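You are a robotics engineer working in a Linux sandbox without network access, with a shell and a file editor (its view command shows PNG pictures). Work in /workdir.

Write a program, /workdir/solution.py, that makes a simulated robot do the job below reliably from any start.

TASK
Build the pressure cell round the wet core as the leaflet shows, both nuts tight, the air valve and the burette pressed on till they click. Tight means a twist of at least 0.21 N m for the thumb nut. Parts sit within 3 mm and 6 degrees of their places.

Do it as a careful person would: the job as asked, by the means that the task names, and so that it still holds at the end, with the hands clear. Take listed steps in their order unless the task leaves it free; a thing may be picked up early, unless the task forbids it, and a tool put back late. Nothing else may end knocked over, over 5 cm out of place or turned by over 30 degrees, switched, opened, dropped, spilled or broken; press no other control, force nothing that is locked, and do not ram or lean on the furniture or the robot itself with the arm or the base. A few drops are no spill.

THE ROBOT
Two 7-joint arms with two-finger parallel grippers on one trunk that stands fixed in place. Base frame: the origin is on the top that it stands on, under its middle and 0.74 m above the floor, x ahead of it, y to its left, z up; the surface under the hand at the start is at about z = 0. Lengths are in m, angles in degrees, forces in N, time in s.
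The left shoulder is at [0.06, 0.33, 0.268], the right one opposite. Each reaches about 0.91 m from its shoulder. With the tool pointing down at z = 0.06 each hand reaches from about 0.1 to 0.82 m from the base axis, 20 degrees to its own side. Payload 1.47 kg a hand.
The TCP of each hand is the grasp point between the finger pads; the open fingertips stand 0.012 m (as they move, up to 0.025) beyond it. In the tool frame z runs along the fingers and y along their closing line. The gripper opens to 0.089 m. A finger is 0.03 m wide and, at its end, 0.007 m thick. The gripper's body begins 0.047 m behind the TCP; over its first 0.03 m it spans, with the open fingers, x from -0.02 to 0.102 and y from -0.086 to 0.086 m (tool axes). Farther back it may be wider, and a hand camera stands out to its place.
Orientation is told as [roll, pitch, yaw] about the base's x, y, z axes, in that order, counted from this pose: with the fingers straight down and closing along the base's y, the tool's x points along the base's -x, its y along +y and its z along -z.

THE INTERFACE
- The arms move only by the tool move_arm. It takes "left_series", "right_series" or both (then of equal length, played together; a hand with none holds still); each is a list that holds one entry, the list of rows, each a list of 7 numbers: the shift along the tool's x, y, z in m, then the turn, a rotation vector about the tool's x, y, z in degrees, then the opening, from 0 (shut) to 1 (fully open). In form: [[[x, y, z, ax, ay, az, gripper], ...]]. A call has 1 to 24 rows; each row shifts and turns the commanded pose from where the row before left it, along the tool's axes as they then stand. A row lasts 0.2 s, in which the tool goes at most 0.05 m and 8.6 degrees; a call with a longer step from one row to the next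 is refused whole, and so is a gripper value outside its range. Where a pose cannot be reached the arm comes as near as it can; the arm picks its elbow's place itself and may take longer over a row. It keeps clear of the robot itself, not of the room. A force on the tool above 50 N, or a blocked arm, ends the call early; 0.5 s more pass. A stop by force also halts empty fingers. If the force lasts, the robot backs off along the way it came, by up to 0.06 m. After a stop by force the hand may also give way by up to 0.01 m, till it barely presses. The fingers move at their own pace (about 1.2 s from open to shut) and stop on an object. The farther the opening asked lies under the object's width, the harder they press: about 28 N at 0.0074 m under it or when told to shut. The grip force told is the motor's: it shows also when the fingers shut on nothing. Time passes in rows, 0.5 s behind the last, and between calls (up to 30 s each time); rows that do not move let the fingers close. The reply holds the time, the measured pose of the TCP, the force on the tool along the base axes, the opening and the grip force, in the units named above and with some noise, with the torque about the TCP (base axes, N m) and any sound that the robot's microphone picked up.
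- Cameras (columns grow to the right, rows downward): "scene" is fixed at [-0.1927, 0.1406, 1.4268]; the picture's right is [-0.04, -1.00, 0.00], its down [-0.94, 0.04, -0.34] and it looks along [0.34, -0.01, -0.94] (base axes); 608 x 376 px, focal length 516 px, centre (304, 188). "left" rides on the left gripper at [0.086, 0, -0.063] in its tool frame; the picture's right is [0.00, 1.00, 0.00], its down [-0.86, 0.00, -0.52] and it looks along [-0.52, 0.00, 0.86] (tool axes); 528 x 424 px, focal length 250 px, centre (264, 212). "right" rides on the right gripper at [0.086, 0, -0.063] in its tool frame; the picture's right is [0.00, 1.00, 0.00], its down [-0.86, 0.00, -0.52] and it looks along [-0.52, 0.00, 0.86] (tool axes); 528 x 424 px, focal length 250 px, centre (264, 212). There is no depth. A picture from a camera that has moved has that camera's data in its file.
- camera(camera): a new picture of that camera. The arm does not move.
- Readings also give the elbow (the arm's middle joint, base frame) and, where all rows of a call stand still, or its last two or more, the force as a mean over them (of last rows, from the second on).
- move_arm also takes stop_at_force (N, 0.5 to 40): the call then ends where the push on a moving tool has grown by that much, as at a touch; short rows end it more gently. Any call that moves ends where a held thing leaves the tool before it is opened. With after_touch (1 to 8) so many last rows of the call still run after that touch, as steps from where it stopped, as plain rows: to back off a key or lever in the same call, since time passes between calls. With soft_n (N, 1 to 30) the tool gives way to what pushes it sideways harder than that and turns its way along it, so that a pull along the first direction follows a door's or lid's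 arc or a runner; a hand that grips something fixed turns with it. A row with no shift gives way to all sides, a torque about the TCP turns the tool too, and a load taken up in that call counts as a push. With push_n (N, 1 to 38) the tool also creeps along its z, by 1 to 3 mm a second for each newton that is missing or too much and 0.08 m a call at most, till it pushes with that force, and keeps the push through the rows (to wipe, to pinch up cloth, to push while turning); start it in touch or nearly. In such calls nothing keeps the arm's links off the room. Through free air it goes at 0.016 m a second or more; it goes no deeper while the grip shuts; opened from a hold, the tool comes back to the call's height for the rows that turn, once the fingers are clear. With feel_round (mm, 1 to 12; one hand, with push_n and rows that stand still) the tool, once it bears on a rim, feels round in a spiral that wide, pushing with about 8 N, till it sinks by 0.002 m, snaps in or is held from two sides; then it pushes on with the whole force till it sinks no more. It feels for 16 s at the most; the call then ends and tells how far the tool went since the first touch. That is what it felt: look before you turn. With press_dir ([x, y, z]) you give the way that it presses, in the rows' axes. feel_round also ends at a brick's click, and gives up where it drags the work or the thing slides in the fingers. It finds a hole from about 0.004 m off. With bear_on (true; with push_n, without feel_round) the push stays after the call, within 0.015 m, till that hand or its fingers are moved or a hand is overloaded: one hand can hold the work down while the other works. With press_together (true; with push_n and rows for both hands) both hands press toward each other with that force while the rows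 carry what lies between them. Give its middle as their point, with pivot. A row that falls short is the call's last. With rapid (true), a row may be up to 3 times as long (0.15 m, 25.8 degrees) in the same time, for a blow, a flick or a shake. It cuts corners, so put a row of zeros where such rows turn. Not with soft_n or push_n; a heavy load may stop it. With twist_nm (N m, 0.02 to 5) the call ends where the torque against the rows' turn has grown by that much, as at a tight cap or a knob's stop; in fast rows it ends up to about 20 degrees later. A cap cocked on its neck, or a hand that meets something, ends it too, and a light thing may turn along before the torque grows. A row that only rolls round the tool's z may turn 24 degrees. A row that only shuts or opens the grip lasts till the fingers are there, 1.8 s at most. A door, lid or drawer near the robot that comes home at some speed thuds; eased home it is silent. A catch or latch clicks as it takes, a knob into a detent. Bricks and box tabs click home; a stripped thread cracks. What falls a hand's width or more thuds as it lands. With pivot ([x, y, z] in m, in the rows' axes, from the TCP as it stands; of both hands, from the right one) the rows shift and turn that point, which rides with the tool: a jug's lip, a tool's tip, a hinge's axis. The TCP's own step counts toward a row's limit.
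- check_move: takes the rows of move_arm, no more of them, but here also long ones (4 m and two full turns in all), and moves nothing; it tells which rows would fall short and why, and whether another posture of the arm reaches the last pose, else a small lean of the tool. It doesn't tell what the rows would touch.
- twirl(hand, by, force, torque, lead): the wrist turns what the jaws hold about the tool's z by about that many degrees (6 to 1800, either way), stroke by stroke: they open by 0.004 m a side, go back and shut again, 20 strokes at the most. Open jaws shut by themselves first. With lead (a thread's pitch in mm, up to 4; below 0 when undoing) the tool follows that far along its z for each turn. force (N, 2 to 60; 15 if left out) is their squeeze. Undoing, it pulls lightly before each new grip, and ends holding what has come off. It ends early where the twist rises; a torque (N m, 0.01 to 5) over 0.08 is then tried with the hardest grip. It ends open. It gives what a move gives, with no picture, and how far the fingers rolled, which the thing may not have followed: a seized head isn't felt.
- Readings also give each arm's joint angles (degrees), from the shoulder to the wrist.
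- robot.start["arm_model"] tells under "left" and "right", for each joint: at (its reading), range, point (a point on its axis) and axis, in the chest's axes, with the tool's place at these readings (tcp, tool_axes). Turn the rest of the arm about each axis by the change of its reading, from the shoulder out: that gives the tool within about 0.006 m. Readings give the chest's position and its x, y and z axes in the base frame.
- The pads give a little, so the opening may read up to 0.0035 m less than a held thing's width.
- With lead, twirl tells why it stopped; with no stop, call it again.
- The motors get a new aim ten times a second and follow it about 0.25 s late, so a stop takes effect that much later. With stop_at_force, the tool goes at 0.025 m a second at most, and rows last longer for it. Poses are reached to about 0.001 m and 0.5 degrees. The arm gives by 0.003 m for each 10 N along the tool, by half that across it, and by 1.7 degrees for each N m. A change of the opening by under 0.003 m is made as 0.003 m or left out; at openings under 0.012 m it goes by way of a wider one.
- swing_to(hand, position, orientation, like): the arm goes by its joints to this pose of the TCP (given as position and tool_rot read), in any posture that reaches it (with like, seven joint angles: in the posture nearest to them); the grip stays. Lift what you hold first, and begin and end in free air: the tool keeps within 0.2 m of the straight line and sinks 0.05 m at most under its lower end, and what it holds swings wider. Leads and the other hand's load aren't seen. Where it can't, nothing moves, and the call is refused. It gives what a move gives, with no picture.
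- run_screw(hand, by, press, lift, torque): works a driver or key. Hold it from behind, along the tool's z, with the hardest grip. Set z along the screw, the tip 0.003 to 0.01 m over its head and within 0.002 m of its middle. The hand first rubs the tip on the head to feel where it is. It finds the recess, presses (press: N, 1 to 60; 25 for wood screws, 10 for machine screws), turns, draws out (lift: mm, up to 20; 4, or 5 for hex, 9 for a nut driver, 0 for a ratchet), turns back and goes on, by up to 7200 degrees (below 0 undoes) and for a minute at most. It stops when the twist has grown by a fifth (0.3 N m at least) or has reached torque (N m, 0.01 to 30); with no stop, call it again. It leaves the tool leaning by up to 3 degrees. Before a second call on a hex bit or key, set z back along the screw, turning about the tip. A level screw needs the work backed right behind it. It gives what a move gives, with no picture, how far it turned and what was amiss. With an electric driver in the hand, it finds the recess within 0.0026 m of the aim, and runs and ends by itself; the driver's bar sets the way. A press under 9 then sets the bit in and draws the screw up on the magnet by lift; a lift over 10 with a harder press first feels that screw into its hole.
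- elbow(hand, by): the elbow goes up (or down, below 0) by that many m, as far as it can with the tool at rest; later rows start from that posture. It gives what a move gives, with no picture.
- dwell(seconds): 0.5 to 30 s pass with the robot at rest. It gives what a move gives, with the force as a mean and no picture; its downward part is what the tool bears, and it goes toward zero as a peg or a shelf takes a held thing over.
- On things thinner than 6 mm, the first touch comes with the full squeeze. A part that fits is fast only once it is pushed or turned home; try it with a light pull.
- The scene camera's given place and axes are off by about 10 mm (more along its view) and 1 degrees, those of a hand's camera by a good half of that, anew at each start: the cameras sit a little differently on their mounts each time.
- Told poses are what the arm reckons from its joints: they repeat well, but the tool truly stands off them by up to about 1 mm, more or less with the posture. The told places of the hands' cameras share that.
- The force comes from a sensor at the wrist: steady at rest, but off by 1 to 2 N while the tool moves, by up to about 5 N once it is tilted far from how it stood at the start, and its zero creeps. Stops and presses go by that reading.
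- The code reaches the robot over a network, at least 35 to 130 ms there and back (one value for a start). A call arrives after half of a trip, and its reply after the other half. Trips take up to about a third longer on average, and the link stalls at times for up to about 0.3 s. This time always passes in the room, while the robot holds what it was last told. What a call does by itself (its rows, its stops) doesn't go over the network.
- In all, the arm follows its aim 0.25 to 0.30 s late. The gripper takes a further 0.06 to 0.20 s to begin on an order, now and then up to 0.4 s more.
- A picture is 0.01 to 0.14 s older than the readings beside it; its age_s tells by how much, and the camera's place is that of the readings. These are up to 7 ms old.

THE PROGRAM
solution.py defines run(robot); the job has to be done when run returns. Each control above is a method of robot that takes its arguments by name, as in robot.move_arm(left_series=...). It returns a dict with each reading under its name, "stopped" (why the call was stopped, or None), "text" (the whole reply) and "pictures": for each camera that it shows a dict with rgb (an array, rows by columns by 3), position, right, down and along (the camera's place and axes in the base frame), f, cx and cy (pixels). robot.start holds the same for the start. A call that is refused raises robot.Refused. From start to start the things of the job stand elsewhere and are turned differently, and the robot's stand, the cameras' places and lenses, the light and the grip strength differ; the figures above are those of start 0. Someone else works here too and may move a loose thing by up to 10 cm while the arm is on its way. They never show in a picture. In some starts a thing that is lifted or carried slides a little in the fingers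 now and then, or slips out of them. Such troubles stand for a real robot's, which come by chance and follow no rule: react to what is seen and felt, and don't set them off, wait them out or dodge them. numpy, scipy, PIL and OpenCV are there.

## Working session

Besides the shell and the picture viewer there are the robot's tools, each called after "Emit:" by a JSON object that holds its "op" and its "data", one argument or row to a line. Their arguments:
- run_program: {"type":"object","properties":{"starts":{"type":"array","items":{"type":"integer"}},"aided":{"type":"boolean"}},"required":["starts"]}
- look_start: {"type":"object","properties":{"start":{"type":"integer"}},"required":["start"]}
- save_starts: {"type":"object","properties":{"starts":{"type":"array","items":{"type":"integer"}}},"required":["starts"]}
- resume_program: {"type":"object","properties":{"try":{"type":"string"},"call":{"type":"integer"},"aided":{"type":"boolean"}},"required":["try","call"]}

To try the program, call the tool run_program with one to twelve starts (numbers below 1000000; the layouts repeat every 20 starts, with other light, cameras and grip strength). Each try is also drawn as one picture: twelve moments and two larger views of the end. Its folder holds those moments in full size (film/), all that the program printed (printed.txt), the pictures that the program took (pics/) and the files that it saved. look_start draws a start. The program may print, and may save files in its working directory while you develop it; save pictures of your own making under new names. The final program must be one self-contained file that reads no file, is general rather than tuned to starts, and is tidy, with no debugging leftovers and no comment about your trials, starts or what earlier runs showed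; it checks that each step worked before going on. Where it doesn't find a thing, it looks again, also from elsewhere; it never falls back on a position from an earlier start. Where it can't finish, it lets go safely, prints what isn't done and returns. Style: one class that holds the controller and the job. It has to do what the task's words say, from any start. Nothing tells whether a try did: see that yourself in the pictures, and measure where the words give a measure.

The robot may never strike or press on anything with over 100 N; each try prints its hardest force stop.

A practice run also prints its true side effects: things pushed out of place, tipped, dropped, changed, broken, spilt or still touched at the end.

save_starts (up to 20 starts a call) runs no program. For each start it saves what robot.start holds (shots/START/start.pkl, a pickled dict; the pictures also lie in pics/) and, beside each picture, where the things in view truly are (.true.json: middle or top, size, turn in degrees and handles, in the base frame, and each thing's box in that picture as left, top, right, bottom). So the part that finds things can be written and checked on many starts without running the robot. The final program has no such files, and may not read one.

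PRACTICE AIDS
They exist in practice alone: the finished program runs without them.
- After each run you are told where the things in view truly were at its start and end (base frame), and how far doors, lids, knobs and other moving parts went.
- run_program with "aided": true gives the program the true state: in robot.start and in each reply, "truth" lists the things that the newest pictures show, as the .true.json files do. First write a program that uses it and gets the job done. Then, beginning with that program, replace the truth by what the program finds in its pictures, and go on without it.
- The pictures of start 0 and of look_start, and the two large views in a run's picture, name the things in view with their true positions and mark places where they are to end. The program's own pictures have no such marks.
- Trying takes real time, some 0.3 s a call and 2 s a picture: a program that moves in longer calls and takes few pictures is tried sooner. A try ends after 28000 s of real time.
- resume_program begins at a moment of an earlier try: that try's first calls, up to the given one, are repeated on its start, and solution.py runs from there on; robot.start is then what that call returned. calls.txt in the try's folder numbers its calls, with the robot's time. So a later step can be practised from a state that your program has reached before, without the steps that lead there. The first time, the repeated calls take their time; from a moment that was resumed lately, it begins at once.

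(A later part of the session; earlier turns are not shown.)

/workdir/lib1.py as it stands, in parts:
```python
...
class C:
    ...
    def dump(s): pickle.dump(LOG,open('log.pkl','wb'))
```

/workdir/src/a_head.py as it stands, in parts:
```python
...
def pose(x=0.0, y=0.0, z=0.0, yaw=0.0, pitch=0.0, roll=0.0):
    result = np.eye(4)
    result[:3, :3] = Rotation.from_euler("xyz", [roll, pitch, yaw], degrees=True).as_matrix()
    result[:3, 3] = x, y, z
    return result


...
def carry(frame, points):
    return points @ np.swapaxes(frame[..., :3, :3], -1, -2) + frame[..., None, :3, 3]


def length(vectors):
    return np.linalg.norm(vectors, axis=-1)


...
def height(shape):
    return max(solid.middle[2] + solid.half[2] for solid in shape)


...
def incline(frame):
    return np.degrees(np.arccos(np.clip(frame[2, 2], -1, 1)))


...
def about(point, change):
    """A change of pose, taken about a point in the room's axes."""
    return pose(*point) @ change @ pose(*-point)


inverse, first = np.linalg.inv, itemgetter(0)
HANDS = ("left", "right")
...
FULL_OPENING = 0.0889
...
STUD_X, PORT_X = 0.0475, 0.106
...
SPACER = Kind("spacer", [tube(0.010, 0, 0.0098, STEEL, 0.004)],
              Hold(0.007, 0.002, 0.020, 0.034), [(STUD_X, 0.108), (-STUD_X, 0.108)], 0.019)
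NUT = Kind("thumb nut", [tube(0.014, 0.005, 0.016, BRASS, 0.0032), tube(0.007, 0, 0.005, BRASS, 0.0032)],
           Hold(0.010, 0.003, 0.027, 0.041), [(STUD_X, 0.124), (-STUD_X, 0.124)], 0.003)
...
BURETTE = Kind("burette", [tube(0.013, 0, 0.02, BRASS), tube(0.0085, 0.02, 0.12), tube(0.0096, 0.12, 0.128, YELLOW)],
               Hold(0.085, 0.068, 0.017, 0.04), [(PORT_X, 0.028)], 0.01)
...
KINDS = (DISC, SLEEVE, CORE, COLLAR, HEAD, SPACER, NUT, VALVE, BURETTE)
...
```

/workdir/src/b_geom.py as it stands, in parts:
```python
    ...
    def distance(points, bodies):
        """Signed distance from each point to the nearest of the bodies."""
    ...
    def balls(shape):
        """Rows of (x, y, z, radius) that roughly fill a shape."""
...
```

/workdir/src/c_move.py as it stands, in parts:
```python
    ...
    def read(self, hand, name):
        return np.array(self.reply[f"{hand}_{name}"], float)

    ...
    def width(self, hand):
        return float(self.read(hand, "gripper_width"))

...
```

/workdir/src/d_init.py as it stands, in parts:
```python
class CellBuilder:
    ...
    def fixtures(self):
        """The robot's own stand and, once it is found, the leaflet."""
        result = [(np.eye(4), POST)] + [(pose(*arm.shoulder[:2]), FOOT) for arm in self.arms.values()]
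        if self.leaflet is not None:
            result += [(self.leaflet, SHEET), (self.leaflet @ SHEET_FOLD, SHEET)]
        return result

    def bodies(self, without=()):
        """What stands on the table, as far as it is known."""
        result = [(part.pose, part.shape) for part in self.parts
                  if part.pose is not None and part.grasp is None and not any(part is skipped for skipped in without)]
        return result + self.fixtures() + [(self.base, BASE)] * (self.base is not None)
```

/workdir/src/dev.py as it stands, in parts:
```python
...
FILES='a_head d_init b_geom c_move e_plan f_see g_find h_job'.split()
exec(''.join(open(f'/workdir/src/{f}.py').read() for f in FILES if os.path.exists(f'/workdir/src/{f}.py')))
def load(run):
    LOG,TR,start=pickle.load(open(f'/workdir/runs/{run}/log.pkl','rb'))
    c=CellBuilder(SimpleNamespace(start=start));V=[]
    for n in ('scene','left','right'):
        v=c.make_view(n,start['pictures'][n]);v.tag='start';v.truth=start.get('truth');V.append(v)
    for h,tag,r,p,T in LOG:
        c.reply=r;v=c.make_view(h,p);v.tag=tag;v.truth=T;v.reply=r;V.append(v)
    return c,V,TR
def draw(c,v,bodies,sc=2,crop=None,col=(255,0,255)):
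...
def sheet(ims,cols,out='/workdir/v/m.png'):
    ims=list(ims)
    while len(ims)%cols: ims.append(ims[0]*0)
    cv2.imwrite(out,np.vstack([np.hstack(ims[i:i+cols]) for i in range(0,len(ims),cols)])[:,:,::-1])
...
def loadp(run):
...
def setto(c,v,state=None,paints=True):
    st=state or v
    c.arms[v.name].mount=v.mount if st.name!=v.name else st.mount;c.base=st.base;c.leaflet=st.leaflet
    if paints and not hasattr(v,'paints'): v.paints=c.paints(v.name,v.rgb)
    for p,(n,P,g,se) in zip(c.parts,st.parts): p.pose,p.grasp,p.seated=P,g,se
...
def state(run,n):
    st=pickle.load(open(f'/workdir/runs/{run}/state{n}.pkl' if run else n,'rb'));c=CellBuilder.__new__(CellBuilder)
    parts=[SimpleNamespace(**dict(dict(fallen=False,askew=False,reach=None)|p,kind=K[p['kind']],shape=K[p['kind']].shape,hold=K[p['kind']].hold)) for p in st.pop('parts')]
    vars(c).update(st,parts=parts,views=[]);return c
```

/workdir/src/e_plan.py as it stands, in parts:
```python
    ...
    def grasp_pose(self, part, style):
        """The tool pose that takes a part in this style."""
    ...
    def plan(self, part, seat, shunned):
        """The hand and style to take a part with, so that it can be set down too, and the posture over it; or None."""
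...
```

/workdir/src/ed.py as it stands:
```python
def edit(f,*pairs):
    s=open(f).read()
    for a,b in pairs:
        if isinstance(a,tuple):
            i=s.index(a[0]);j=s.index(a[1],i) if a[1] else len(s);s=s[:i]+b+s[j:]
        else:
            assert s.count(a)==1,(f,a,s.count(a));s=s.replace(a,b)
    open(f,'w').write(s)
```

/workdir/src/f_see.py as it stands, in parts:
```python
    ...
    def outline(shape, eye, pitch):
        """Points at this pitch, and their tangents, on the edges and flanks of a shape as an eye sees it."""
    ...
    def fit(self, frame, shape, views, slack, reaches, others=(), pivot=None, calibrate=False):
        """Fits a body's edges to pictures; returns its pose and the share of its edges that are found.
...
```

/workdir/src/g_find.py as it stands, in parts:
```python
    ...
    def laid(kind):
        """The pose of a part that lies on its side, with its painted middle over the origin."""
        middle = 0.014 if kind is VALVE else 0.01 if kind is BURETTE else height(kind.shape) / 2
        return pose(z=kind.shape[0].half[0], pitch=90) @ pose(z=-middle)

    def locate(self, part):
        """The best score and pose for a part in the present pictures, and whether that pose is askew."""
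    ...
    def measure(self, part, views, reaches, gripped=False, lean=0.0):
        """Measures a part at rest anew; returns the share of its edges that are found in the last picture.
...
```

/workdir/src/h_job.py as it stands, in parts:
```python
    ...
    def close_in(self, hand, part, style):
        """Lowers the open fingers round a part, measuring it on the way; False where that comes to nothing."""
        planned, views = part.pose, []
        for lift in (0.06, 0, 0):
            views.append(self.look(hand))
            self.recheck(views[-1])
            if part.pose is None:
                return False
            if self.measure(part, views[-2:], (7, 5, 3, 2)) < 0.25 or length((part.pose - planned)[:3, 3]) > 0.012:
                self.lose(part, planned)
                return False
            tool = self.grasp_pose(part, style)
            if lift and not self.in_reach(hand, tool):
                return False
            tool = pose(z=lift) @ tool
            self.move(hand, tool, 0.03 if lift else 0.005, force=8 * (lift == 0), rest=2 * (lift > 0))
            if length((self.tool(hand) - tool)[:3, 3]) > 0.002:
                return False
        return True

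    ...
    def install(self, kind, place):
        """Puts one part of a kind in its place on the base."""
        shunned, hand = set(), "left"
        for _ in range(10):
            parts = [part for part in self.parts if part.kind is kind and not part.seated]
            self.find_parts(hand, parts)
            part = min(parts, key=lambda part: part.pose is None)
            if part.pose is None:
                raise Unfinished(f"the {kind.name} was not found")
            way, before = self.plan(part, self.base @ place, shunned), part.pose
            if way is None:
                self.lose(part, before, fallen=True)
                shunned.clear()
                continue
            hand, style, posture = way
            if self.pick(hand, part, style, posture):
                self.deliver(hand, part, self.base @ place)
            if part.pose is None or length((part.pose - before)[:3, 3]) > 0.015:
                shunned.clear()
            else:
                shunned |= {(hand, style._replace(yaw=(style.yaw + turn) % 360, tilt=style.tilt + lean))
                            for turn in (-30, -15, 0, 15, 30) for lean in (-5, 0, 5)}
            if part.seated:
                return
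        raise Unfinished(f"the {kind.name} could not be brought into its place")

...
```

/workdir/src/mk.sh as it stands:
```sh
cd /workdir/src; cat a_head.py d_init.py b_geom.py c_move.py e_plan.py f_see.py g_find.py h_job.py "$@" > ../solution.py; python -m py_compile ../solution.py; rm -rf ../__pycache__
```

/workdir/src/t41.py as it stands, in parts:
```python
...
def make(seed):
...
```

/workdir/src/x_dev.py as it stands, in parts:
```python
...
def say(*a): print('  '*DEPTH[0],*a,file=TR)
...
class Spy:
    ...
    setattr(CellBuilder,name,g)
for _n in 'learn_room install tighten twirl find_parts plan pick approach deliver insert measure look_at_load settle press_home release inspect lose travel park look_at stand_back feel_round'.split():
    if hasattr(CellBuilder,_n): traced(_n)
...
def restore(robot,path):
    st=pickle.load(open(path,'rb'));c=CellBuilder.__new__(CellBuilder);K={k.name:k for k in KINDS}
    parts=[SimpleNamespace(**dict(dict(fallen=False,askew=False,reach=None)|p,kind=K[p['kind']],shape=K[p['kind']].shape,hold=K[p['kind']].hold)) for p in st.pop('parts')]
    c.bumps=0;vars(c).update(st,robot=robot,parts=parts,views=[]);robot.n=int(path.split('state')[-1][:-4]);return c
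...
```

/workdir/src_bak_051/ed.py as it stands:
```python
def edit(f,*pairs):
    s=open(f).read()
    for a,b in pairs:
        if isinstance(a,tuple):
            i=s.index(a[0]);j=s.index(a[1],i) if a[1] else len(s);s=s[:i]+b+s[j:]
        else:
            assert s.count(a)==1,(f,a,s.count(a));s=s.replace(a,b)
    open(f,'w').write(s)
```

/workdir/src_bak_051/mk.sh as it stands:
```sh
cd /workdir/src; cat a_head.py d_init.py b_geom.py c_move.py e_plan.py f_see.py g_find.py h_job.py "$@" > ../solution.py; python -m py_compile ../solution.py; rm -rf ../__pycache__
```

View /workdir/v/a.png

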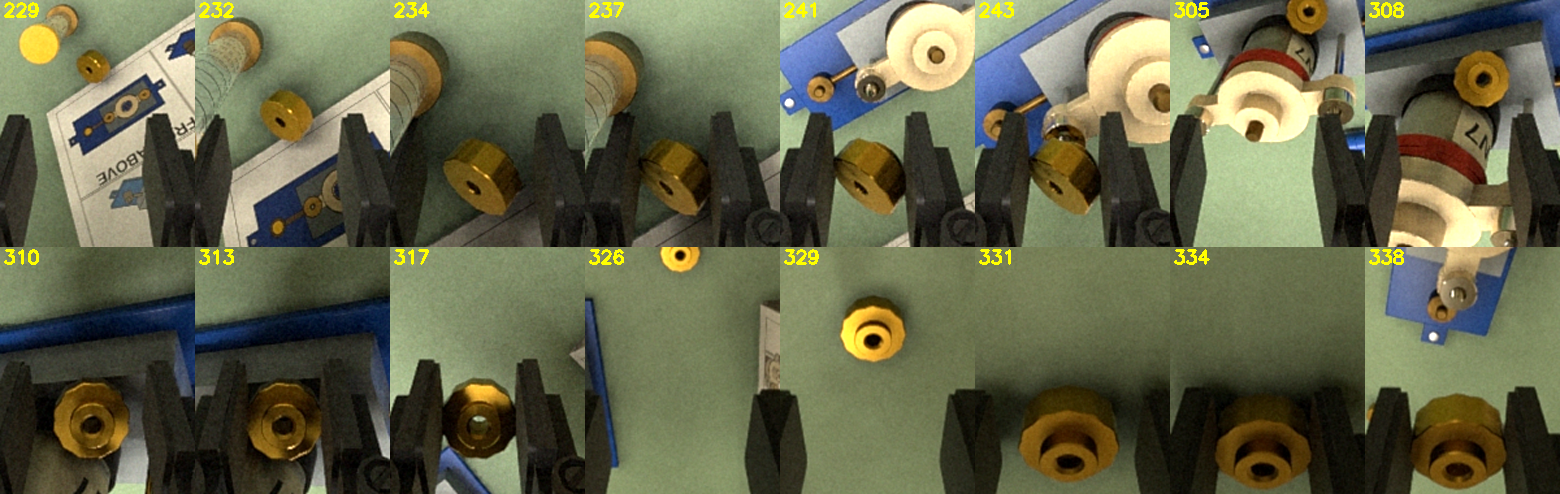

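```bash
cd /workdir/src; cat > t59.py <<'E'
from dev import *
V=pickle.load(open('/tmp/V280.pkl','rb'));c=state(None,'off280.pkl')
nut=[p for p in c.parts if p.kind is NUT][0];nut.fallen=True
def desc(F): return 'mid%s axis%s'%(carry(F,np.array([[0,0,.008]]))[0].round(4),F[:3,2].round(2))
def alts(c,part,views,verbose=False):
    mid=carry(part.pose,np.array([[0,0,height(part.shape)/2]]))[0];others=c.bodies([part]);out=[]
    for flip in (0,180):
        for yaw,lean in [(0,0)]+[(y,30) for y in range(0,360,60)]:
            F=part.pose@about(np.array([0,0,height(part.shape)/2]),pose(yaw=yaw,pitch=lean+flip))
            F,sh=c.fit(F,part.shape,views,[.003,.003,.003,.2,.2,.2],(9,7,5,3,2),others,pose(*mid))
            out.append((sh,flip,yaw,lean,F))
    return out
if __name__=='__main__':
  for far,near in (((221,223,225),(229,232,234)),((284,286,288,290,292,294),(305,308,310)),(None,(326,329,331)),(None,(643,646,648)),(0,(208,211,213))):
    nut.pose=None
    if far:
        c.views=[V[k] for k in far];s,F,a=c.locate(nut);print('located',round(s,2),desc(F),a)
    elif far is None:
        c.views=[V[k] for k in near[:2]];nut.fallen=False;s,F,a=c.locate(nut);nut.fallen=True;print('upright',round(s,2),desc(F))
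    else: F,a=pose(0.2428,-0.042),False
    nut.pose,nut.askew=F,a
    for i in (1,2,3):
        vs=[V[k] for k in near[:i]][-2:];sh=c.measure(nut,vs,(7,5,3,2));t=time.time()
        both=c.fit(nut.pose,nut.shape,vs,np.zeros(6),(2,),c.bodies([nut]))[1]
        A=sorted(alts(c,nut,vs),key=first,reverse=True)
        print(' ',near[i-1],'share %.2f both %.2f'%(sh,both),desc(nut.pose),'%.1fs'%(time.time()-t))
        for r in A[:2]+[[r for r in A if r[1]!=A[0][1]][0]]: print('       %.2f'%r[0],r[1:4],desc(r[4]))
E
python t59.py; cat o1.txt o2.txt
```

```text
located 0.52 mid[ 0.354  -0.1656  0.0062] axis[ 0.59 -0.51  0.63] True
  229 share 0.50 both 0.60 mid[ 0.3521 -0.1634  0.0059] axis[ 0.59 -0.51  0.63] 0.2s
       0.67 (180, 0, 30) mid[ 0.3517 -0.1631  0.0059] axis[-0.76  0.62 -0.21]
       0.63 (0, 120, 30) mid[ 0.353  -0.1651  0.0062] axis[ 0.61 -0.07  0.79]
       0.63 (0, 120, 30) mid[ 0.353  -0.1651  0.0062] axis[ 0.61 -0.07  0.79]
  232 share 0.40 both 0.46 mid[ 0.3522 -0.1639  0.0062] axis[ 0.58 -0.51  0.64] 0.4s
       0.55 (180, 0, 30) mid[ 0.3514 -0.1626  0.0054] axis[-0.79  0.57 -0.22]
       0.54 (0, 180, 30) mid[ 0.3528 -0.1665  0.0049] axis[ 0.05 -0.03  1.  ]
       0.54 (0, 180, 30) mid[ 0.3528 -0.1665  0.0049] axis[ 0.05 -0.03  1.  ]
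  234 share 0.44 both 0.43 mid[ 0.3516 -0.1643  0.0055] axis[ 0.58 -0.51  0.64] 0.7s
       0.50 (180, 0, 30) mid[ 0.3514 -0.1646  0.005 ] axis[-0.81  0.51 -0.3 ]
       0.48 (0, 300, 30) mid[ 0.3518 -0.164   0.005 ] axis[ 0.43 -0.82  0.38]
       0.48 (0, 300, 30) mid[ 0.3518 -0.164   0.005 ] axis[ 0.43 -0.82  0.38]
located 0.38 mid[0.4147 0.1394 0.045 ] axis[-0.54 -0.5   0.68] True
  305 share 0.76 both 0.76 mid[0.4148 0.1389 0.0447] axis[-0.55 -0.5   0.67] 0.3s
       0.84 (0, 60, 30) mid[0.4142 0.14   0.045 ] axis[-0.29 -0.87  0.39]
       0.84 (180, 120, 30) mid[0.4138 0.1383 0.0454] axis[ 0.01  0.54 -0.84]
       0.84 (180, 120, 30) mid[0.4138 0.1383 0.0454] axis[ 0.01  0.54 -0.84]
  308 share 0.74 both 0.70 mid[0.4147 0.1396 0.0458] axis[-0.56 -0.5   0.67] 0.7s
       0.88 (0, 120, 30) mid[0.4138 0.1391 0.0461] axis[ 0.07 -0.56  0.82]
       0.81 (0, 180, 30) mid[0.4141 0.1384 0.046 ] axis[ 0.03 -0.47  0.88]
       0.79 (180, 120, 30) mid[0.4141 0.137  0.0495] axis[-0.04  0.61 -0.79]
  310 share 0.57 both 0.64 mid[0.4147 0.1395 0.0464] axis[-0.55 -0.51  0.67] 0.9s
       0.84 (180, 0, 0) mid[0.4141 0.1372 0.0494] axis[-0.    0.64 -0.77]
       0.83 (180, 120, 30) mid[0.4141 0.1372 0.0494] axis[-0.04  0.62 -0.79]
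       0.83 (0, 120, 30) mid[0.4138 0.14   0.0457] axis[ 0.04 -0.62  0.78]
upright 0.61 mid[0.5823 0.1765 0.008 ] axis[0. 0. 1.]
  326 share 0.85 both 0.85 mid[0.582  0.1763 0.008 ] axis[0. 0. 1.] 0.5s
       0.87 (180, 240, 30) mid[0.5807 0.1754 0.0071] axis[ 0.    0.08 -1.  ]
       0.86 (180, 180, 30) mid[0.581  0.1748 0.0071] axis[ 0.1  -0.06 -0.99]
       0.76 (0, 0, 0) mid[0.5804 0.1746 0.0076] axis[0.12 0.15 0.98]
  329 share 0.58 both 0.64 mid[0.5823 0.1765 0.008 ] axis[0. 0. 1.] 0.6s
       0.85 (180, 180, 30) mid[0.5805 0.1752 0.0076] axis[-0.02 -0.03 -1.  ]
       0.85 (180, 0, 0) mid[0.5805 0.1752 0.0075] axis[-0.05 -0.04 -1.  ]
       0.81 (0, 0, 0) mid[0.581  0.1756 0.004 ] axis[0.   0.01 1.  ]
  331 share 0.45 both 0.41 mid[0.5827 0.1775 0.008 ] axis[0. 0. 1.] 0.8s
       0.73 (0, 0, 0) mid[0.5807 0.1754 0.0036] axis[0.01 0.01 1.  ]
       0.68 (180, 0, 0) mid[0.5805 0.1753 0.0082] axis[-0.02 -0.03 -1.  ]
       0.68 (180, 0, 0) mid[0.5805 0.1753 0.0082] axis[-0.02 -0.03 -1.  ]
upright 0.58 mid[0.4736 0.3379 0.008 ] axis[0. 0. 1.]
  643 share 0.88 both 0.86 mid[0.4732 0.3373 0.008 ] axis[0. 0. 1.] 0.5s
       0.90 (180, 240, 30) mid[0.473  0.3358 0.0072] axis[ 0.05  0.06 -1.  ]
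       0.87 (180, 0, 0) mid[0.4727 0.3352 0.0076] axis[-0.05 -0.11 -0.99]
       0.87 (0, 0, 0) mid[0.4731 0.337  0.0067] axis[ 0.02 -0.    1.  ]
  646 share 0.52 both 0.63 mid[0.4736 0.3379 0.008 ] axis[0. 0. 1.] 0.9s
       0.86 (180, 0, 0) mid[0.4726 0.3355 0.0065] axis[-0.04 -0.04 -1.  ]
       0.83 (0, 0, 0) mid[0.4727 0.3361 0.003 ] axis[0.01 0.   1.  ]
       0.83 (0, 0, 0) mid[0.4727 0.3361 0.003 ] axis[0.01 0.   1.  ]
  648 share 0.46 both 0.46 mid[0.4739 0.3393 0.008 ] axis[0. 0. 1.] 0.8s
       0.67 (0, 0, 0) mid[0.4728 0.3368 0.0041] axis[ 0.   -0.01  1.  ]
       0.59 (0, 60, 30) mid[0.4721 0.3356 0.0032] axis[0.25 0.47 0.84]
       0.54 (180, 0, 0) mid[0.4725 0.3355 0.0063] axis[-0.05 -0.03 -1.  ]
  208 share 0.92 both 0.92 mid[ 0.244  -0.0425  0.008 ] axis[0. 0. 1.] 0.3s
       0.93 (0, 180, 30) mid[ 0.2457 -0.0425  0.0085] axis[-0.42  0.01  0.91]
       0.87 (0, 0, 0) mid[ 0.2446 -0.0423  0.0071] axis[-0.07 -0.03  1.  ]
       0.66 (180, 0, 0) mid[ 0.2453 -0.0425  0.008 ] axis[ 0.08  0.01 -1.  ]
  211 share 0.90 both 0.88 mid[ 0.2441 -0.0427  0.008 ] axis[0. 0. 1.] 0.6s
       0.91 (0, 0, 0) mid[ 0.2449 -0.0426  0.0071] axis[-0.05 -0.01  1.  ]
       0.88 (0, 120, 30) mid[ 0.2451 -0.0429  0.007 ] axis[-0.08  0.06  1.  ]
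       0.66 (180, 0, 0) mid[ 0.245  -0.0426  0.0112] axis[ 0.07  0.   -1.  ]
  213 share 0.71 both 0.70 mid[ 0.2448 -0.0429  0.008 ] axis[0. 0. 1.] 0.7s
       0.80 (0, 0, 0) mid[ 0.244  -0.043   0.0088] axis[-0.01  0.01  1.  ]
       0.48 (0, 240, 30) mid[ 0.2445 -0.0416  0.0095] axis[-0.34 -0.52  0.78]
       0.40 (180, 0, 0) mid[ 0.2466 -0.0426  0.0081] axis[ 0.12  0.02 -0.99]
room40.pkl []
room41.pkl []
room42.pkl []
room43.pkl []
room44.pkl []
room45.pkl []
0 54 9s 
1 56 17s dis>1 | col>1
2 57 12s dis>1
3 58 20s val>2
4 48 11s 
5 45 14s NONE thumb nut [ 0.078 -0.01 ]
```

```bash
cd /workdir/src; cat > t60.py <<'E'
from t59 import *
def rests(c,part,views,mid):
    others=c.bodies([part]);out=[];h=height(part.shape)
    R=[pose(),pose(z=h,roll=180)]+[pose(yaw=y)@c.laid(part.kind) for y in range(0,360,20)]
    for i,r in enumerate(R):
        F=pose(*mid[:2])@r
        F,sh=c.fit(F,part.shape,views,[.004,.004,0,0,0,.15*(i>1)],(12,9,7,5,3,2),others)
        out.append((sh,i,F))
    return sorted(out,key=first,reverse=True)
ims=[]
for ks,mid in (((229,232),(.3521,-.1634)),((232,234),(.3521,-.1634)),((326,329),(.5823,.1765)),((329,331),(.5823,.1765)),((643,646),(.4736,.3379)),((646,648),(.4736,.3379)),((208,211),(.244,-.0425)),((211,213),(.244,-.0425))):
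    nut.pose=None;vs=[V[k] for k in ks];A=rests(c,nut,vs,np.array(mid));print(ks,[(round(a[0],2),a[1]) for a in A[:4]],desc(A[0][2]))
    ims.append(draw(c,vs[-1],[(A[0][2],NUT.shape)],3,(260,260)))
for ks in ((221,223,225,229,232),(229,232),(229,232,234),(305,308),(305,308,310),(294,305,308,310),(326,329),(326,329,331),(643,646),(208,211)):
    nut.pose=None;c.views=[V[k] for k in ks];t=time.time();s,F,a=c.locate(nut);print(ks,'located',round(s,2),desc(F),a,'%.0fs'%(time.time()-t))
    ims.append(draw(c,c.views[-1],[(F,NUT.shape)],3,(260,260)))
sheet(ims,6)
E
python t60.py; cat o1.txt o2.txt
```

```text
(229, 232) [(np.float64(0.59), 0), (np.float64(0.56), 1), (np.float64(0.53), 6), (np.float64(0.5), 2)] mid[ 0.353  -0.1655  0.008 ] axis[0. 0. 1.]
(232, 234) [(np.float64(0.52), 14), (np.float64(0.52), 15), (np.float64(0.52), 5), (np.float64(0.52), 0)] mid[ 0.3546 -0.1627  0.014 ] axis[-0.38 -0.92  0.  ]
(326, 329) [(np.float64(0.81), 1), (np.float64(0.67), 0), (np.float64(0.47), 9), (np.float64(0.44), 7)] mid[0.5807 0.1753 0.008 ] axis[ 0. -0. -1.]
(329, 331) [(np.float64(0.63), 1), (np.float64(0.42), 0), (np.float64(0.34), 8), (np.float64(0.33), 17)] mid[0.5805 0.1752 0.008 ] axis[ 0. -0. -1.]
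(643, 646) [(np.float64(0.86), 1), (np.float64(0.62), 0), (np.float64(0.46), 11), (np.float64(0.45), 10)] mid[0.4729 0.3363 0.008 ] axis[ 0. -0. -1.]
(646, 648) [(np.float64(0.61), 1), (np.float64(0.46), 0), (np.float64(0.38), 2), (np.float64(0.37), 19)] mid[0.4727 0.3361 0.008 ] axis[ 0. -0. -1.]
(208, 211) [(np.float64(0.87), 0), (np.float64(0.52), 1), (np.float64(0.48), 10), (np.float64(0.46), 12)] mid[ 0.2441 -0.0427  0.008 ] axis[0. 0. 1.]
(211, 213) [(np.float64(0.72), 0), (np.float64(0.37), 12), (np.float64(0.36), 10), (np.float64(0.36), 1)] mid[ 0.2448 -0.0429  0.008 ] axis[0. 0. 1.]
(221, 223, 225, 229, 232) located 0.42 mid[ 0.3493 -0.1635  0.014 ] axis[ 0.75 -0.66  0.  ] False 8s
(229, 232) located 0.43 mid[ 0.3517 -0.1602  0.014 ] axis[ 0.73 -0.68  0.  ] False 3s
(229, 232, 234) located 0.41 mid[ 0.3518 -0.1662  0.0013] axis[ 0.63 -0.35  0.69] True 4s
(305, 308) located 0.57 mid[0.4138 0.137  0.0472] axis[ 0.11 -0.37  0.92] True 2s
(305, 308, 310) located 0.49 mid[0.4136 0.1376 0.0478] axis[ 0.31 -0.12  0.94] True 3s
(294, 305, 308, 310) located 0.52 mid[0.4125 0.1404 0.046 ] axis[ 0.24 -0.65  0.73] True 4s
(326, 329) located 0.61 mid[0.5823 0.1765 0.008 ] axis[0. 0. 1.] False 3s
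(326, 329, 331) located 0.56 mid[0.5806 0.1752 0.008 ] axis[-0. -0. -1.] False 4s
(643, 646) located 0.68 mid[0.4729 0.3362 0.008 ] axis[-0. -0. -1.] False 2s
(208, 211) located 0.71 mid[ 0.2441 -0.0427  0.008 ] axis[0. 0. 1.] False 2s
room40.pkl []
room41.pkl []
room42.pkl []
room43.pkl []
room44.pkl []
room45.pkl []
room46.pkl []
room47.pkl []
room48.pkl []
0 54 9s 
1 56 17s dis>1 | col>1
2 57 12s dis>1
3 58 20s val>2
4 48 11s 
5 45 14s NONE thumb nut [ 0.078 -0.01 ]
6 55 17s 
7 52 12s 
8 49 16s 
9 43 22s 
```

View /workdir/v/m.png

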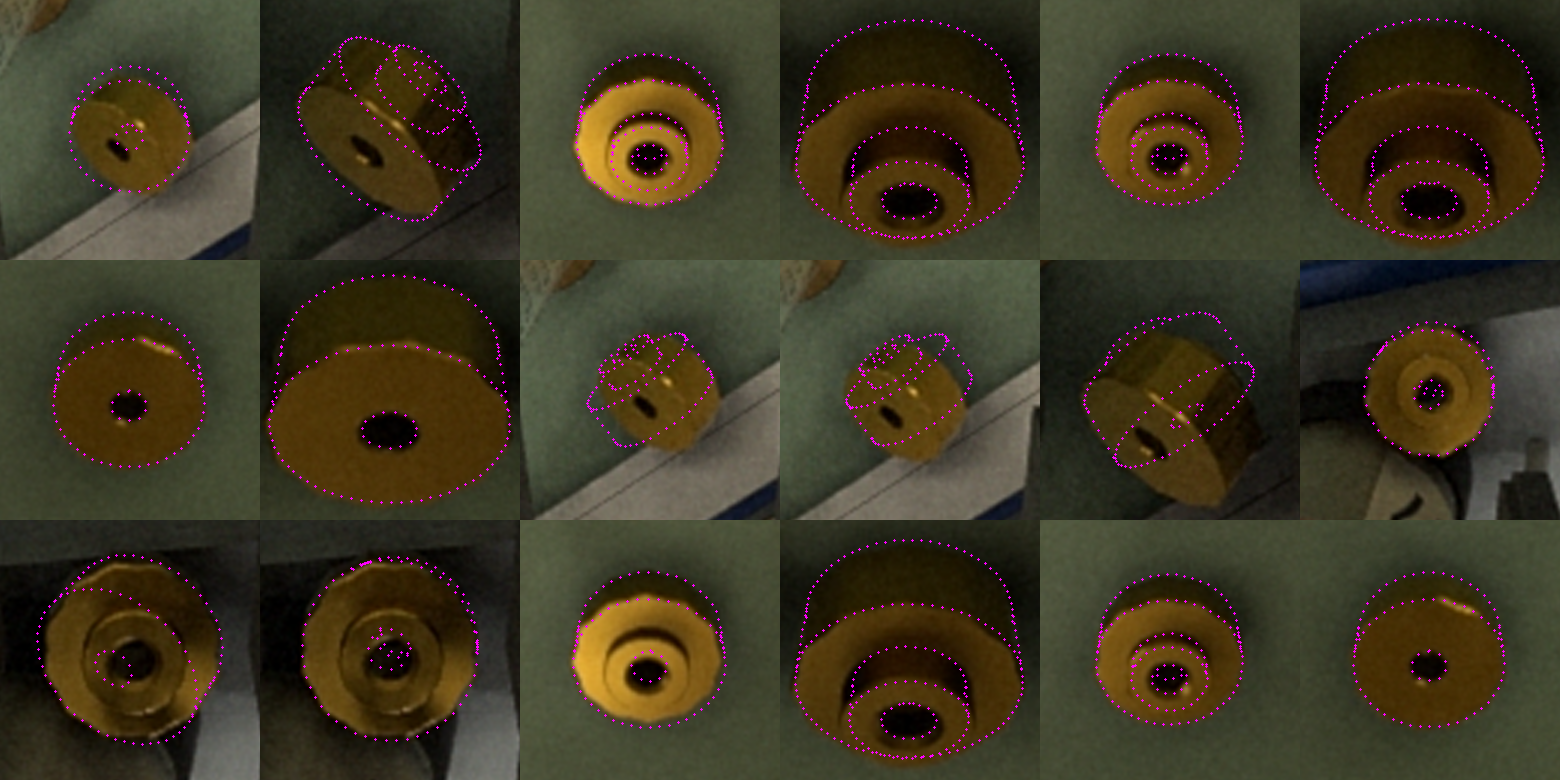

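```bash
cd /workdir/src; cat > t61.py <<'E'
from t59 import *
def sphere(c,part,views,mid,keepz):
    others=c.bodies([part]);out=[];h=height(part.shape);B=c.balls(part.shape)
    for pitch,step in ((0,360),(35,45),(65,30),(90,30),(115,30),(145,45),(180,360)):
        for yaw in range(0,360,step):
            F=pose(*mid,yaw,pitch)@pose(z=-h/2)
            low=min((carry(F,s.middle[None])[0,2]-s.half[2]*abs(F[2,2])-s.half[0]*np.hypot(*F[2,:2])) for s in part.shape)
            if not keepz or low<0: F=pose(z=-low)@F
            m=carry(F,np.array([[0,0,h/2]]))[0]
            F,sh=c.fit(F,part.shape,views,[.004,.004,.001+.002*keepz,.15,.15,.15],(12,8,5,3,2),others,pose(*m))
            out.append((sh,pitch,yaw,F))
    return sorted(out,key=first,reverse=True)
if __name__=='__main__':
  ims=[]
  for ks,mid,keep in (((229,232),(.3521,-.1634,.006),0),((232,234),(.3521,-.1634,.006),0),((305,308),(.4147,.1394,.045),1),((308,310),(.4147,.1394,.045),1),((326,329),(.5823,.1765,.008),0),((329,331),(.5823,.1765,.008),0),((643,646),(.4736,.3379,.008),0),((646,648),(.4736,.3379,.008),0),((208,211),(.244,-.0425,.008),0),((211,213),(.244,-.0425,.008),0)):
    nut.pose=None;vs=[V[k] for k in ks];t=time.time();A=sphere(c,nut,vs,np.array(mid),keep);print(ks,'%.1fs'%(time.time()-t),[('%.2f'%a[0],a[1],a[2],int(incline(a[3]))) for a in A[:5]],desc(A[0][3]))
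    ims.append(draw(c,vs[-1],[(A[0][3],NUT.shape)],3,(260,260)))
  sheet(ims,5)
E
python t61.py; cat o1.txt o2.txt | tail -12
```

```text
(229, 232) 2.5s [('0.84', 35, 225, 41), ('0.81', 35, 270, 39), ('0.73', 65, 60, 69), ('0.67', 65, 90, 73), ('0.66', 145, 45, 138)] mid[ 0.3549 -0.165   0.0104] axis[-0.46 -0.47  0.75]
(232, 234) 2.1s [('0.87', 35, 225, 41), ('0.82', 35, 270, 40), ('0.60', 115, 60, 135), ('0.58', 35, 135, 33), ('0.57', 145, 45, 138)] mid[ 0.3545 -0.1652  0.0108] axis[-0.45 -0.48  0.75]
(305, 308) 3.1s [('0.86', 35, 270, 34), ('0.82', 35, 225, 31), ('0.82', 35, 315, 33), ('0.78', 145, 90, 142), ('0.75', 115, 60, 137)] mid[0.4138 0.1393 0.0459] axis[ 0.06 -0.57  0.82]
(308, 310) 2.4s [('0.85', 35, 270, 38), ('0.83', 145, 45, 142), ('0.80', 145, 90, 141), ('0.75', 65, 270, 46), ('0.71', 35, 180, 31)] mid[0.4139 0.1402 0.0456] axis[ 0.04 -0.63  0.78]
(326, 329) 1.9s [('0.85', 180, 0, 177), ('0.70', 35, 45, 38), ('0.69', 0, 0, 1), ('0.58', 35, 315, 37), ('0.51', 35, 225, 33)] mid[0.5806 0.1753 0.0078] axis[-0.04 -0.03 -1.  ]
(329, 331) 2.1s [('0.66', 180, 0, 177), ('0.65', 0, 0, 1), ('0.43', 35, 45, 35), ('0.43', 35, 90, 43), ('0.41', 65, 60, 73)] mid[0.5804 0.1752 0.0081] axis[-0.02 -0.03 -1.  ]
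(643, 646) 1.6s [('0.86', 180, 0, 177), ('0.65', 0, 0, 2), ('0.56', 145, 270, 142), ('0.55', 35, 270, 32), ('0.54', 35, 0, 38)] mid[0.4728 0.3359 0.0073] axis[-0.03 -0.03 -1.  ]
(646, 648) 2.0s [('0.68', 180, 0, 178), ('0.60', 0, 0, 1), ('0.49', 145, 225, 154), ('0.46', 145, 315, 168), ('0.45', 35, 0, 33)] mid[0.4727 0.3363 0.0083] axis[-0.02 -0.02 -1.  ]
(208, 211) 1.6s [('0.92', 0, 0, 2), ('0.69', 35, 180, 36), ('0.58', 180, 0, 175), ('0.57', 65, 180, 49), ('0.56', 35, 225, 28)] mid[ 0.2445 -0.0426  0.0076] axis[-0.04 -0.    1.  ]
(211, 213) 1.7s [('0.79', 0, 0, 1), ('0.50', 35, 135, 40), ('0.49', 35, 225, 43), ('0.48', 35, 180, 41), ('0.47', 65, 180, 77)] mid[ 0.2443 -0.043   0.0085] axis[-0.02  0.01  1.  ]
0 54 9s 
1 56 17s dis>1 | col>1
2 57 12s dis>1
3 58 20s val>2
4 48 11s 
5 45 14s NONE thumb nut [ 0.078 -0.01 ]
6 55 17s 
7 52 12s 
8 49 16s 
9 43 22s 
10 54 19s col>1 | val>2
11 56 16s dis>1 | col>1
```

View /workdir/v/m.png

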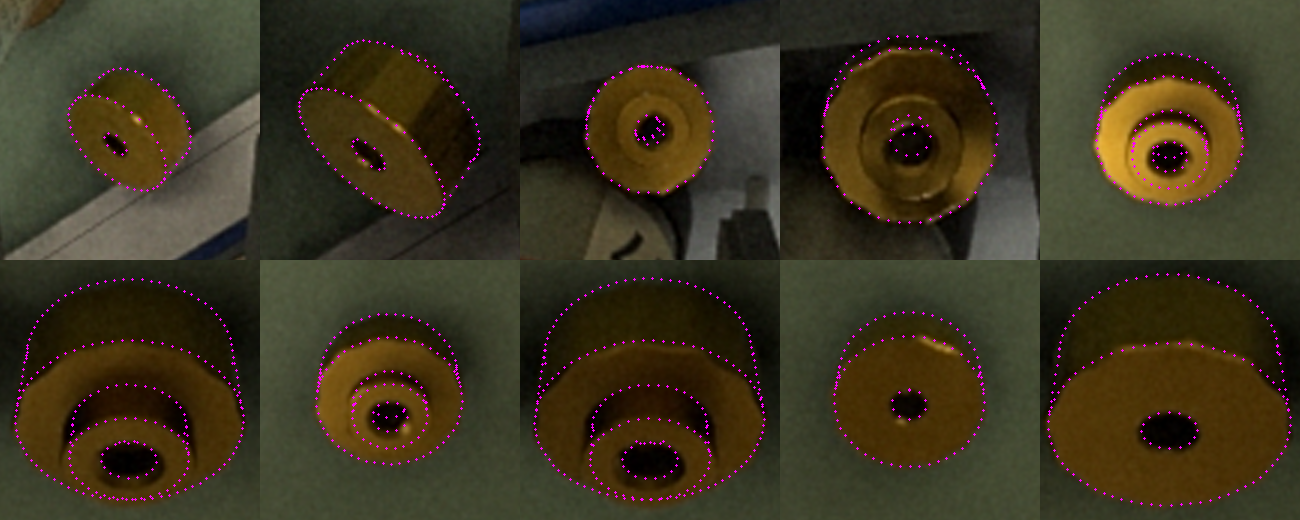

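```bash
cd /workdir/src; python - <<'E'
from ed import edit
s=open('g_find.py').read().rstrip('\n')
s+='''

    def rejudge(self, part, views):
        """Tries a part in all attitudes against close pictures; True if another one fits better, and is taken."""
        rim, middle = self.outline(part.shape, np.zeros(3), 0.003)[0], pose(z=height(part.shape) / 2)
        place, foot = (part.pose @ middle)[:3, 3], max(carry(part.pose, rim)[:, 2].min(), 0)
        attitudes = [(0, 0), (0, 180), *product(range(0, 360, 30), (35, 65, 90, 115, 145))]
        others, fits = self.bodies([part]), []
        for frame in [part.pose] + [pose(*place, *attitude) @ inverse(middle) for attitude in attitudes]:
            frame = pose(z=foot - carry(frame, rim)[:, 2].min()) @ frame
            frame, share = self.fit(frame, part.shape, views, [0.004, 0.004, 0.001, 0.15, 0.15, 0.15],
                                    (12, 8, 5, 3, 2), others, pose(*(frame @ middle)[:3, 3]))
            differs = frame[:3, 2] @ part.pose[:3, 2] < 0.94
            fits.append((share - 0.08 * differs, differs, frame))
        _, differs, frame = max(fits, key=first)
        if differs:
            part.pose, part.askew = frame, True
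        return differs

'''
open('g_find.py','w').write(s)
edit('h_job.py',('''            tool = self.grasp_pose(part, style)
            if lift and not''','''            if len(views) == 2 and part.kind is NUT and part.fallen and not part.seated and self.rejudge(part, views):
                return False
            tool = self.grasp_pose(part, style)
            if lift and not'''),('        for _ in range(10):\n            parts =','        for _ in range(15):\n            parts ='))
E
head -5 h_job.py; cat > t62.py <<'E'
from t59 import *
import glob
for far,near in (((221,223,225),(229,232)),((284,286,288,290,292,294),(305,308)),(None,(326,329)),(None,(643,646))):
    nut.pose=None
    if far: c.views=[V[k] for k in far];s,F,a=c.locate(nut)
    else: c.views=[V[k] for k in near[:2]];nut.fallen=False;s,F,a=c.locate(nut);nut.fallen=True
    nut.pose,nut.askew=F,a
    for i in (1,2): c.measure(nut,[V[k] for k in near[:i]],(7,5,3,2))
    print(near,c.rejudge(nut,[V[k] for k in near]),desc(nut.pose),'again',c.rejudge(nut,[V[k] for k in near]),flush=True)
n=bad=0
for d in sorted(glob.glob('/workdir/runs/*/pics.pkl'))[::-1][:45]:
    try: c,W=loadp(d.split('/')[-2])
    except Exception as e: continue
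    for i in range(len(W)-3):
        if [v.ctx.split('/')[-1] for v in W[i:i+4]]==['approach']*3+['pick'] and i+4<len(W):
            held=[j for j,(nm,P,g,se) in enumerate(W[i+4].parts) if g is not None and nm=='thumb nut']
            if not held: continue
            setto(c,W[i+1],W[i+2],False);p=c.parts[held[0]];p.askew=False
            if p.pose is None: continue
            was=incline(p.pose);r=c.rejudge(p,W[i:i+2]);n+=1;bad+=r
            if r: print(d,i,int(was),desc(p.pose),flush=True)
print(n,bad)
E
timeout 570 python t62.py; cat o1.txt | tail -11
```

```text
    # ------------------------------------------------------------ handling

    def holds(self, hand, part):
        return abs(self.width(hand) - part.hold.width) < 0.003 + 0.05 * part.hold.width
(229, 232) True mid[ 0.3548 -0.1649  0.0104] axis[-0.44 -0.49  0.75] again False
(305, 308) True mid[0.4136 0.1401 0.0444] axis[ 0.06 -0.56  0.83] again False
(326, 329) True mid[0.5806 0.1753 0.0078] axis[-0.04 -0.03 -1.  ] again False
(643, 646) True mid[0.4728 0.3359 0.0073] axis[-0.03 -0.03 -1.  ] again False
68 0
room48.pkl []
room49.pkl []
room51.pkl []
room52.pkl []
room53.pkl []
room54.pkl []
room55.pkl []
room56.pkl []
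room57.pkl []
room58.pkl []
room59.pkl []
```

```bash
cd /workdir/src; cat > t63.py <<'E'
from dev import *
c=state('055_start278',202)
sp=[p for p in c.parts if p.kind is SPACER and not p.seated][0]
def show(r): return None if r is None else (r[0],r[1].yaw,r[1].tilt,r[1].aside,r[1].hold.final)
print(show(c.plan(sp,c.base@pose(-STUD_X,0,0.108),set())))
nut=[p for p in c.parts if p.kind is NUT][0];sp.pose=None
for b in c.parts:
    if b.kind is BURETTE: b.pose=None
for r in (0.072,0.078,0.085,0.092):
    out=[]
    for a in (0,-15,-30,-60):
        nut.pose=pose(r*np.cos(np.radians(a)),r*np.sin(np.radians(a)));out.append(show(c.plan(nut,c.base@pose(STUD_X,0,0.124),set())))
    print(r,out,flush=True)
E
timeout 500 python t63.py
```

```text
('right', 345, 45, 0, True)
0.072 [None, ('right', 345, 45, 0, True), ('left', 135, -30, 0, True), ('left', 120, -15, 0, True)]
0.078 [('right', 180, -30, 0, True), ('right', 165, -30, 0, True), ('left', 135, -30, 0, True), ('left', 135, -15, 0, True)]
0.085 [('right', 180, -30, 0, True), ('right', 165, -30, 0, True), ('right', 150, -30, 0, True), ('left', 135, -15, 0, True)]
0.092 [('right', 195, -30, 0, True), ('right', 180, -30, 0, True), ('right', 165, -30, 0, True), ('right', 135, 0, 0, True)]
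```

```bash
cd /workdir/src; python - <<'E'
import pickle
a=pickle.load(open('off280.pkl','rb'));b=pickle.load(open('room40.pkl','rb'))
print(b['base'][:3,3],a['base'][:3,3])
a.update(walls=b['walls'],table=b['table'],floor=0.15);pickle.dump(a,open('/workdir/src/off_state324.pkl','wb'))
E
cat > x_exp.py <<'E'
def run(robot):
    robot=Spy(robot);c=restore(robot,'/workdir/src/off_state324.pkl');c.reply=robot.start
    for h in HANDS: c.arms[h].aim=c.tool(h);c.arms[h].opening=min(c.width(h),FULL_OPENING);c.arms[h].parked=False
    p=[p for p in c.parts if p.kind is NUT][0];p.pose=pose(0.582,0.176);p.fallen=True
    try: c.install(NUT,pose(STUD_X,0,0.124))
    except BaseException: say(traceback.format_exc())
    pickle.dump(PICS,open('pics.pkl','wb'))
E
sed -i "s/'learn_room install tighten/'rejudge learn_room install tighten/" x_dev.py; sh mk.sh x_dev.py x_exp.py; sed -n 320,326p ../runs/054_start280/calls.txt; mkdir -p /tmp/oldsrc; cp ../src_bak_051/{a_head,d_init,b_geom,c_move,e_plan,f_see,g_find,h_job,dev,t41}.py /tmp/oldsrc/; sed -i "s#/workdir/src/{f}#/tmp/oldsrc/{f}#g" /tmp/oldsrc/dev.py; (nohup sh -c 'python t41.py 12 50 > o2.txt 2>&1; cd /tmp/oldsrc; python t41.py 5 6 > /workdir/src/o1.txt 2>&1' >/dev/null 2>&1 &)
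```

```text
[0.4135369  0.18081391 0.        ] [0.4149021  0.18003232 0.        ]
320 476.1 s move_arm
321 477.7 s move_arm
322 480.6 s swing_to
323 482.4 s swing_to
324 484.7 s swing_to
325 485.8 s move_arm
326 485.9 s camera
```

Emit:
{"op": "resume_program", "data": {
  "try": "054_start280",
  "call": 321
}}

```text
start 280: the program ran to its end; ended at 560 s after 54 calls; force stops 0; side effects: none; picture: runs/059_start280/film.png
truly, at the start (base frame, m): porous disc middle [0.224, 0.134, 0.006], turned 146.0 degrees; seal sleeve middle [0.362, 0.457, 0.008], turned -158.0 degrees; wet core middle [0.564, 0.235, 0.025], turned -22.0 degrees; seal collar middle [0.727, 0.204, 0.007], turned 145.0 degrees; cell head middle [0.469, 0.087, 0.018], turned 92.0 degrees; spacer middle [0.159, -0.078, 0.005], turned 176.0 degrees; spacer middle [0.109, 0.219, 0.005], turned -148.0 degrees; air valve middle [0.285, 0.247, 0.011], turned -129.0 degrees; burette middle [0.319, -0.134, 0.064], turned 134.0 degrees; thumb nut middle [0.202, 0.023, 0.008], turned -122.0 degrees; thumb nut middle [0.243, -0.042, 0.008], turned -68.0 degrees; leaflet middle [0.532, -0.123, 0.133], turned -130.0 degrees
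truly, at the end (base frame, m): seal sleeve middle [0.414, 0.181, 0.042], turned 79.0 degrees; wet core middle [0.414, 0.181, 0.066], turned -38.0 degrees; seal collar middle [0.414, 0.182, 0.089], turned 71.0 degrees; cell head middle [0.413, 0.181, 0.114], turned 45.0 degrees; spacer middle [0.447, 0.214, 0.113], turned -158.0 degrees; spacer middle [0.381, 0.147, 0.113], turned 173.0 degrees; air valve middle [0.285, 0.247, 0.011], turned -129.0 degrees; burette middle [0.319, -0.134, 0.064], turned 134.0 degrees; thumb nut middle [0.202, 0.023, 0.008], turned -122.0 degrees; thumb nut middle [0.38, 0.147, 0.132], turned -52.0 degrees; leaflet middle [0.535, -0.125, 0.133], turned -129.0 degrees
```

```bash
cd /workdir; R=$(ls -d runs/059* | tail -1); grep -v "proud\|settle\|measure\|move_arm\|find_parts\|approach" $R/trace.txt | cut -c1-170 | head -60; cat src/o2.txt
```

```text
 > install (thumb nut,P[0.0475 0.     0.124 ]/0) t=478 #324 w=791
   plan (thumb nut,P[0.3811 0.1467 0.124 ]/0,0) = (left,S(240,0,0),[ 16  16   0 102   0  62  76])
   > pick (left,thumb nut,S(240,0,0),[ 16  16   0 102   0  62  76]) t=478 #324 w=793
       > rejudge (thumb nut,(view0,view1)) t=491 #332 w=816
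       < rejudge True
   < pick False
   plan (thumb nut,P[0.3811 0.1467 0.124 ]/0,0) = (left,S(w0.027,low0.002,60,-30,0),[ 26  14   0 107 -32  61 -77])
   > pick (left,thumb nut,S(w0.027,low0.002,60,-30,0),[ 26  14   0 107 -32  61 -77]) t=495 #333 w=825
       > rejudge (thumb nut,(view2,view3)) t=504 #339 w=841
       < rejudge False
   < pick True
   > deliver (left,thumb nut,P[0.3811 0.1467 0.124 ]/0) t=515 #345 w=863
     load view6 shift [-0.27 -0.07 -0.  ] turn [-0. -0.  0.]
     > release (left,P[0.584  0.1829 0.014 ]/90) t=523 #351 w=885
   plan (thumb nut,P[0.3811 0.1467 0.124 ]/0,15) = (left,S(0,40,0),[ 32  16   0 108 -45  66 115])
   > pick (left,thumb nut,S(0,40,0),[ 32  16   0 108 -45  66 115]) t=526 #353 w=890
       > rejudge (thumb nut,(view7,view8)) t=537 #360 w=907
       < rejudge False
   < pick True
   > deliver (left,thumb nut,P[0.3811 0.1467 0.124 ]/0) t=547 #366 w=929
     > insert (left,thumb nut,P[0.3811 0.1467 0.124 ]/0) t=550 #368 w=942
       load view11 shift [0.23 0.12 0.  ] turn [-0.  0.  0.]
       load view12 shift [-0.03  0.08  0.  ] turn [ 0. -0. -0.]
       base fit [-1.28 -0.08 -0.49] -0.01 share 0.65
     < insert P[0.3798 0.1466 0.1235]/0
     > release (left,P[0.3798 0.1466 0.1235]/0) t=558 #375 w=959
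     > inspect (left,thumb nut,P[0.3798 0.1466 0.1235]/0) t=560 #377 w=964
       match 0.82
12 57 13s dis>1
13 58 10s 
14 41 12s 
15 46 11s NONE thumb nut [ 0.411 -0.041]
16 51 10s 
17 59 10s NONE thumb nut [0.092 0.004]
18 53 11s 
19 44 11s 
20 54 12s col>1
21 56 13s col>1
22 57 16s dis>1 | col>1
23 58 11s 
24 48 17s col>1
25 45 14s 
26 55 15s 
27 52 16s 
28 49 15s 
29 43 12s 
30 54 15s sle>1 | col>1
31 56 17s dis>1 | NONE spacer [-0.02   0.251] | val>2
32 57 19s dis>1 | col>1 | val>2
33 58 15s dis>1
34 41 13s 
35 46 12s 
36 51 12s 
37 59 12s 
38 53 12s 
39 44 16s val>2
40 54 15s sle>1 | val>2
41 56 15s col>1 | val>2
42 57 11s dis>1 | NONE thumb nut [ 0.095 -0.24 ]
43 58 13s 
44 48 14s 
45 45 14s val>2
46 55 13s 
47 52 11s 
48 49 17s col>1
49 43 13s 
```

```bash
cd /workdir; cp src/old/solution_051.py solution.py; cat src/o1.txt; cd /tmp/oldsrc; for s in 15 17 31 42; do timeout 130 python t41.py $s $((s+1)); done
```

```text
5 45 10s NONE thumb nut [ 0.078 -0.01 ]
15 46 8s NONE thumb nut [ 0.411 -0.041]
17 59 8s NONE thumb nut [0.092 0.004]
31 56 11s dis>1 | NONE spacer [-0.02   0.251] | val>2
42 57 8s dis>1 | NONE thumb nut [ 0.095 -0.24 ]
```

```bash
cd /workdir/src; cat > t64.py <<'E'
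from t41 import *
for seed,kind,at in ((5,NUT,(.078,-.01)),(15,NUT,(.411,-.041)),(17,NUT,(.092,.004)),(31,SPACER,(-.02,.251)),(42,NUT,(.095,-.24))):
    n,c=make(seed)
    p=min([p for p in c.parts if p.kind is kind],key=lambda p:length(p.pose[:2,3]-at))
    for k in KINDS[:KINDS.index(kind)]:
        for q,(x,z) in zip([q for q in c.parts if q.kind is k],k.seats): q.pose=c.base@pose(x,0,z);q.seated=True
    seat=c.base@pose(kind.seats[0][0],0,kind.seats[0][1]);P=p.pose[:3,3][None]
    print(seed,'gaps post/feet/leaflet',[round(float(c.distance(P+[0,0,.005],[b])[0]),3) for b in c.fixtures()],'near',[(q.kind.name,q.pose[:2,3].round(3).tolist()) for q in c.parts if q is not p and length(q.pose[:2,3]-P[0,:2])<0.17])
    for q in c.parts:
        if q is not p and not q.seated and length(q.pose[:2,3]-P[0,:2])<0.2:
            S,q.pose=q.pose,None;r=c.plan(p,seat,set());q.pose=S;print('   without',q.kind.name,r and (r[0],r[1][1:]),flush=True)
E
timeout 400 python t64.py
```

```text
5 gaps post/feet/leaflet [0.033, 1.0, 1.0, 0.355, 1.0] near [('burette', [0.165, 0.01])]
   without burette ('left', (0, 30, 0))
   without thumb nut None
15 gaps post/feet/leaflet [0.365, 1.0, 1.0, 0.029, 0.214] near [('burette', [0.381, -0.03])]
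   without burette ('right', (330, 0, 0))
17 gaps post/feet/leaflet [0.046, 1.0, 1.0, 0.329, 1.0] near [('burette', [0.159, 0.003])]
   without burette ('left', (165, -30, 0))
31 gaps post/feet/leaflet [0.205, 0.024, 1.0, 0.437, 1.0] near []
42 gaps post/feet/leaflet [0.212, 1.0, 0.03, 0.233, 0.351] near [('burette', [0.084, -0.155])]
   without burette ('right', (255, -30, 0))
```

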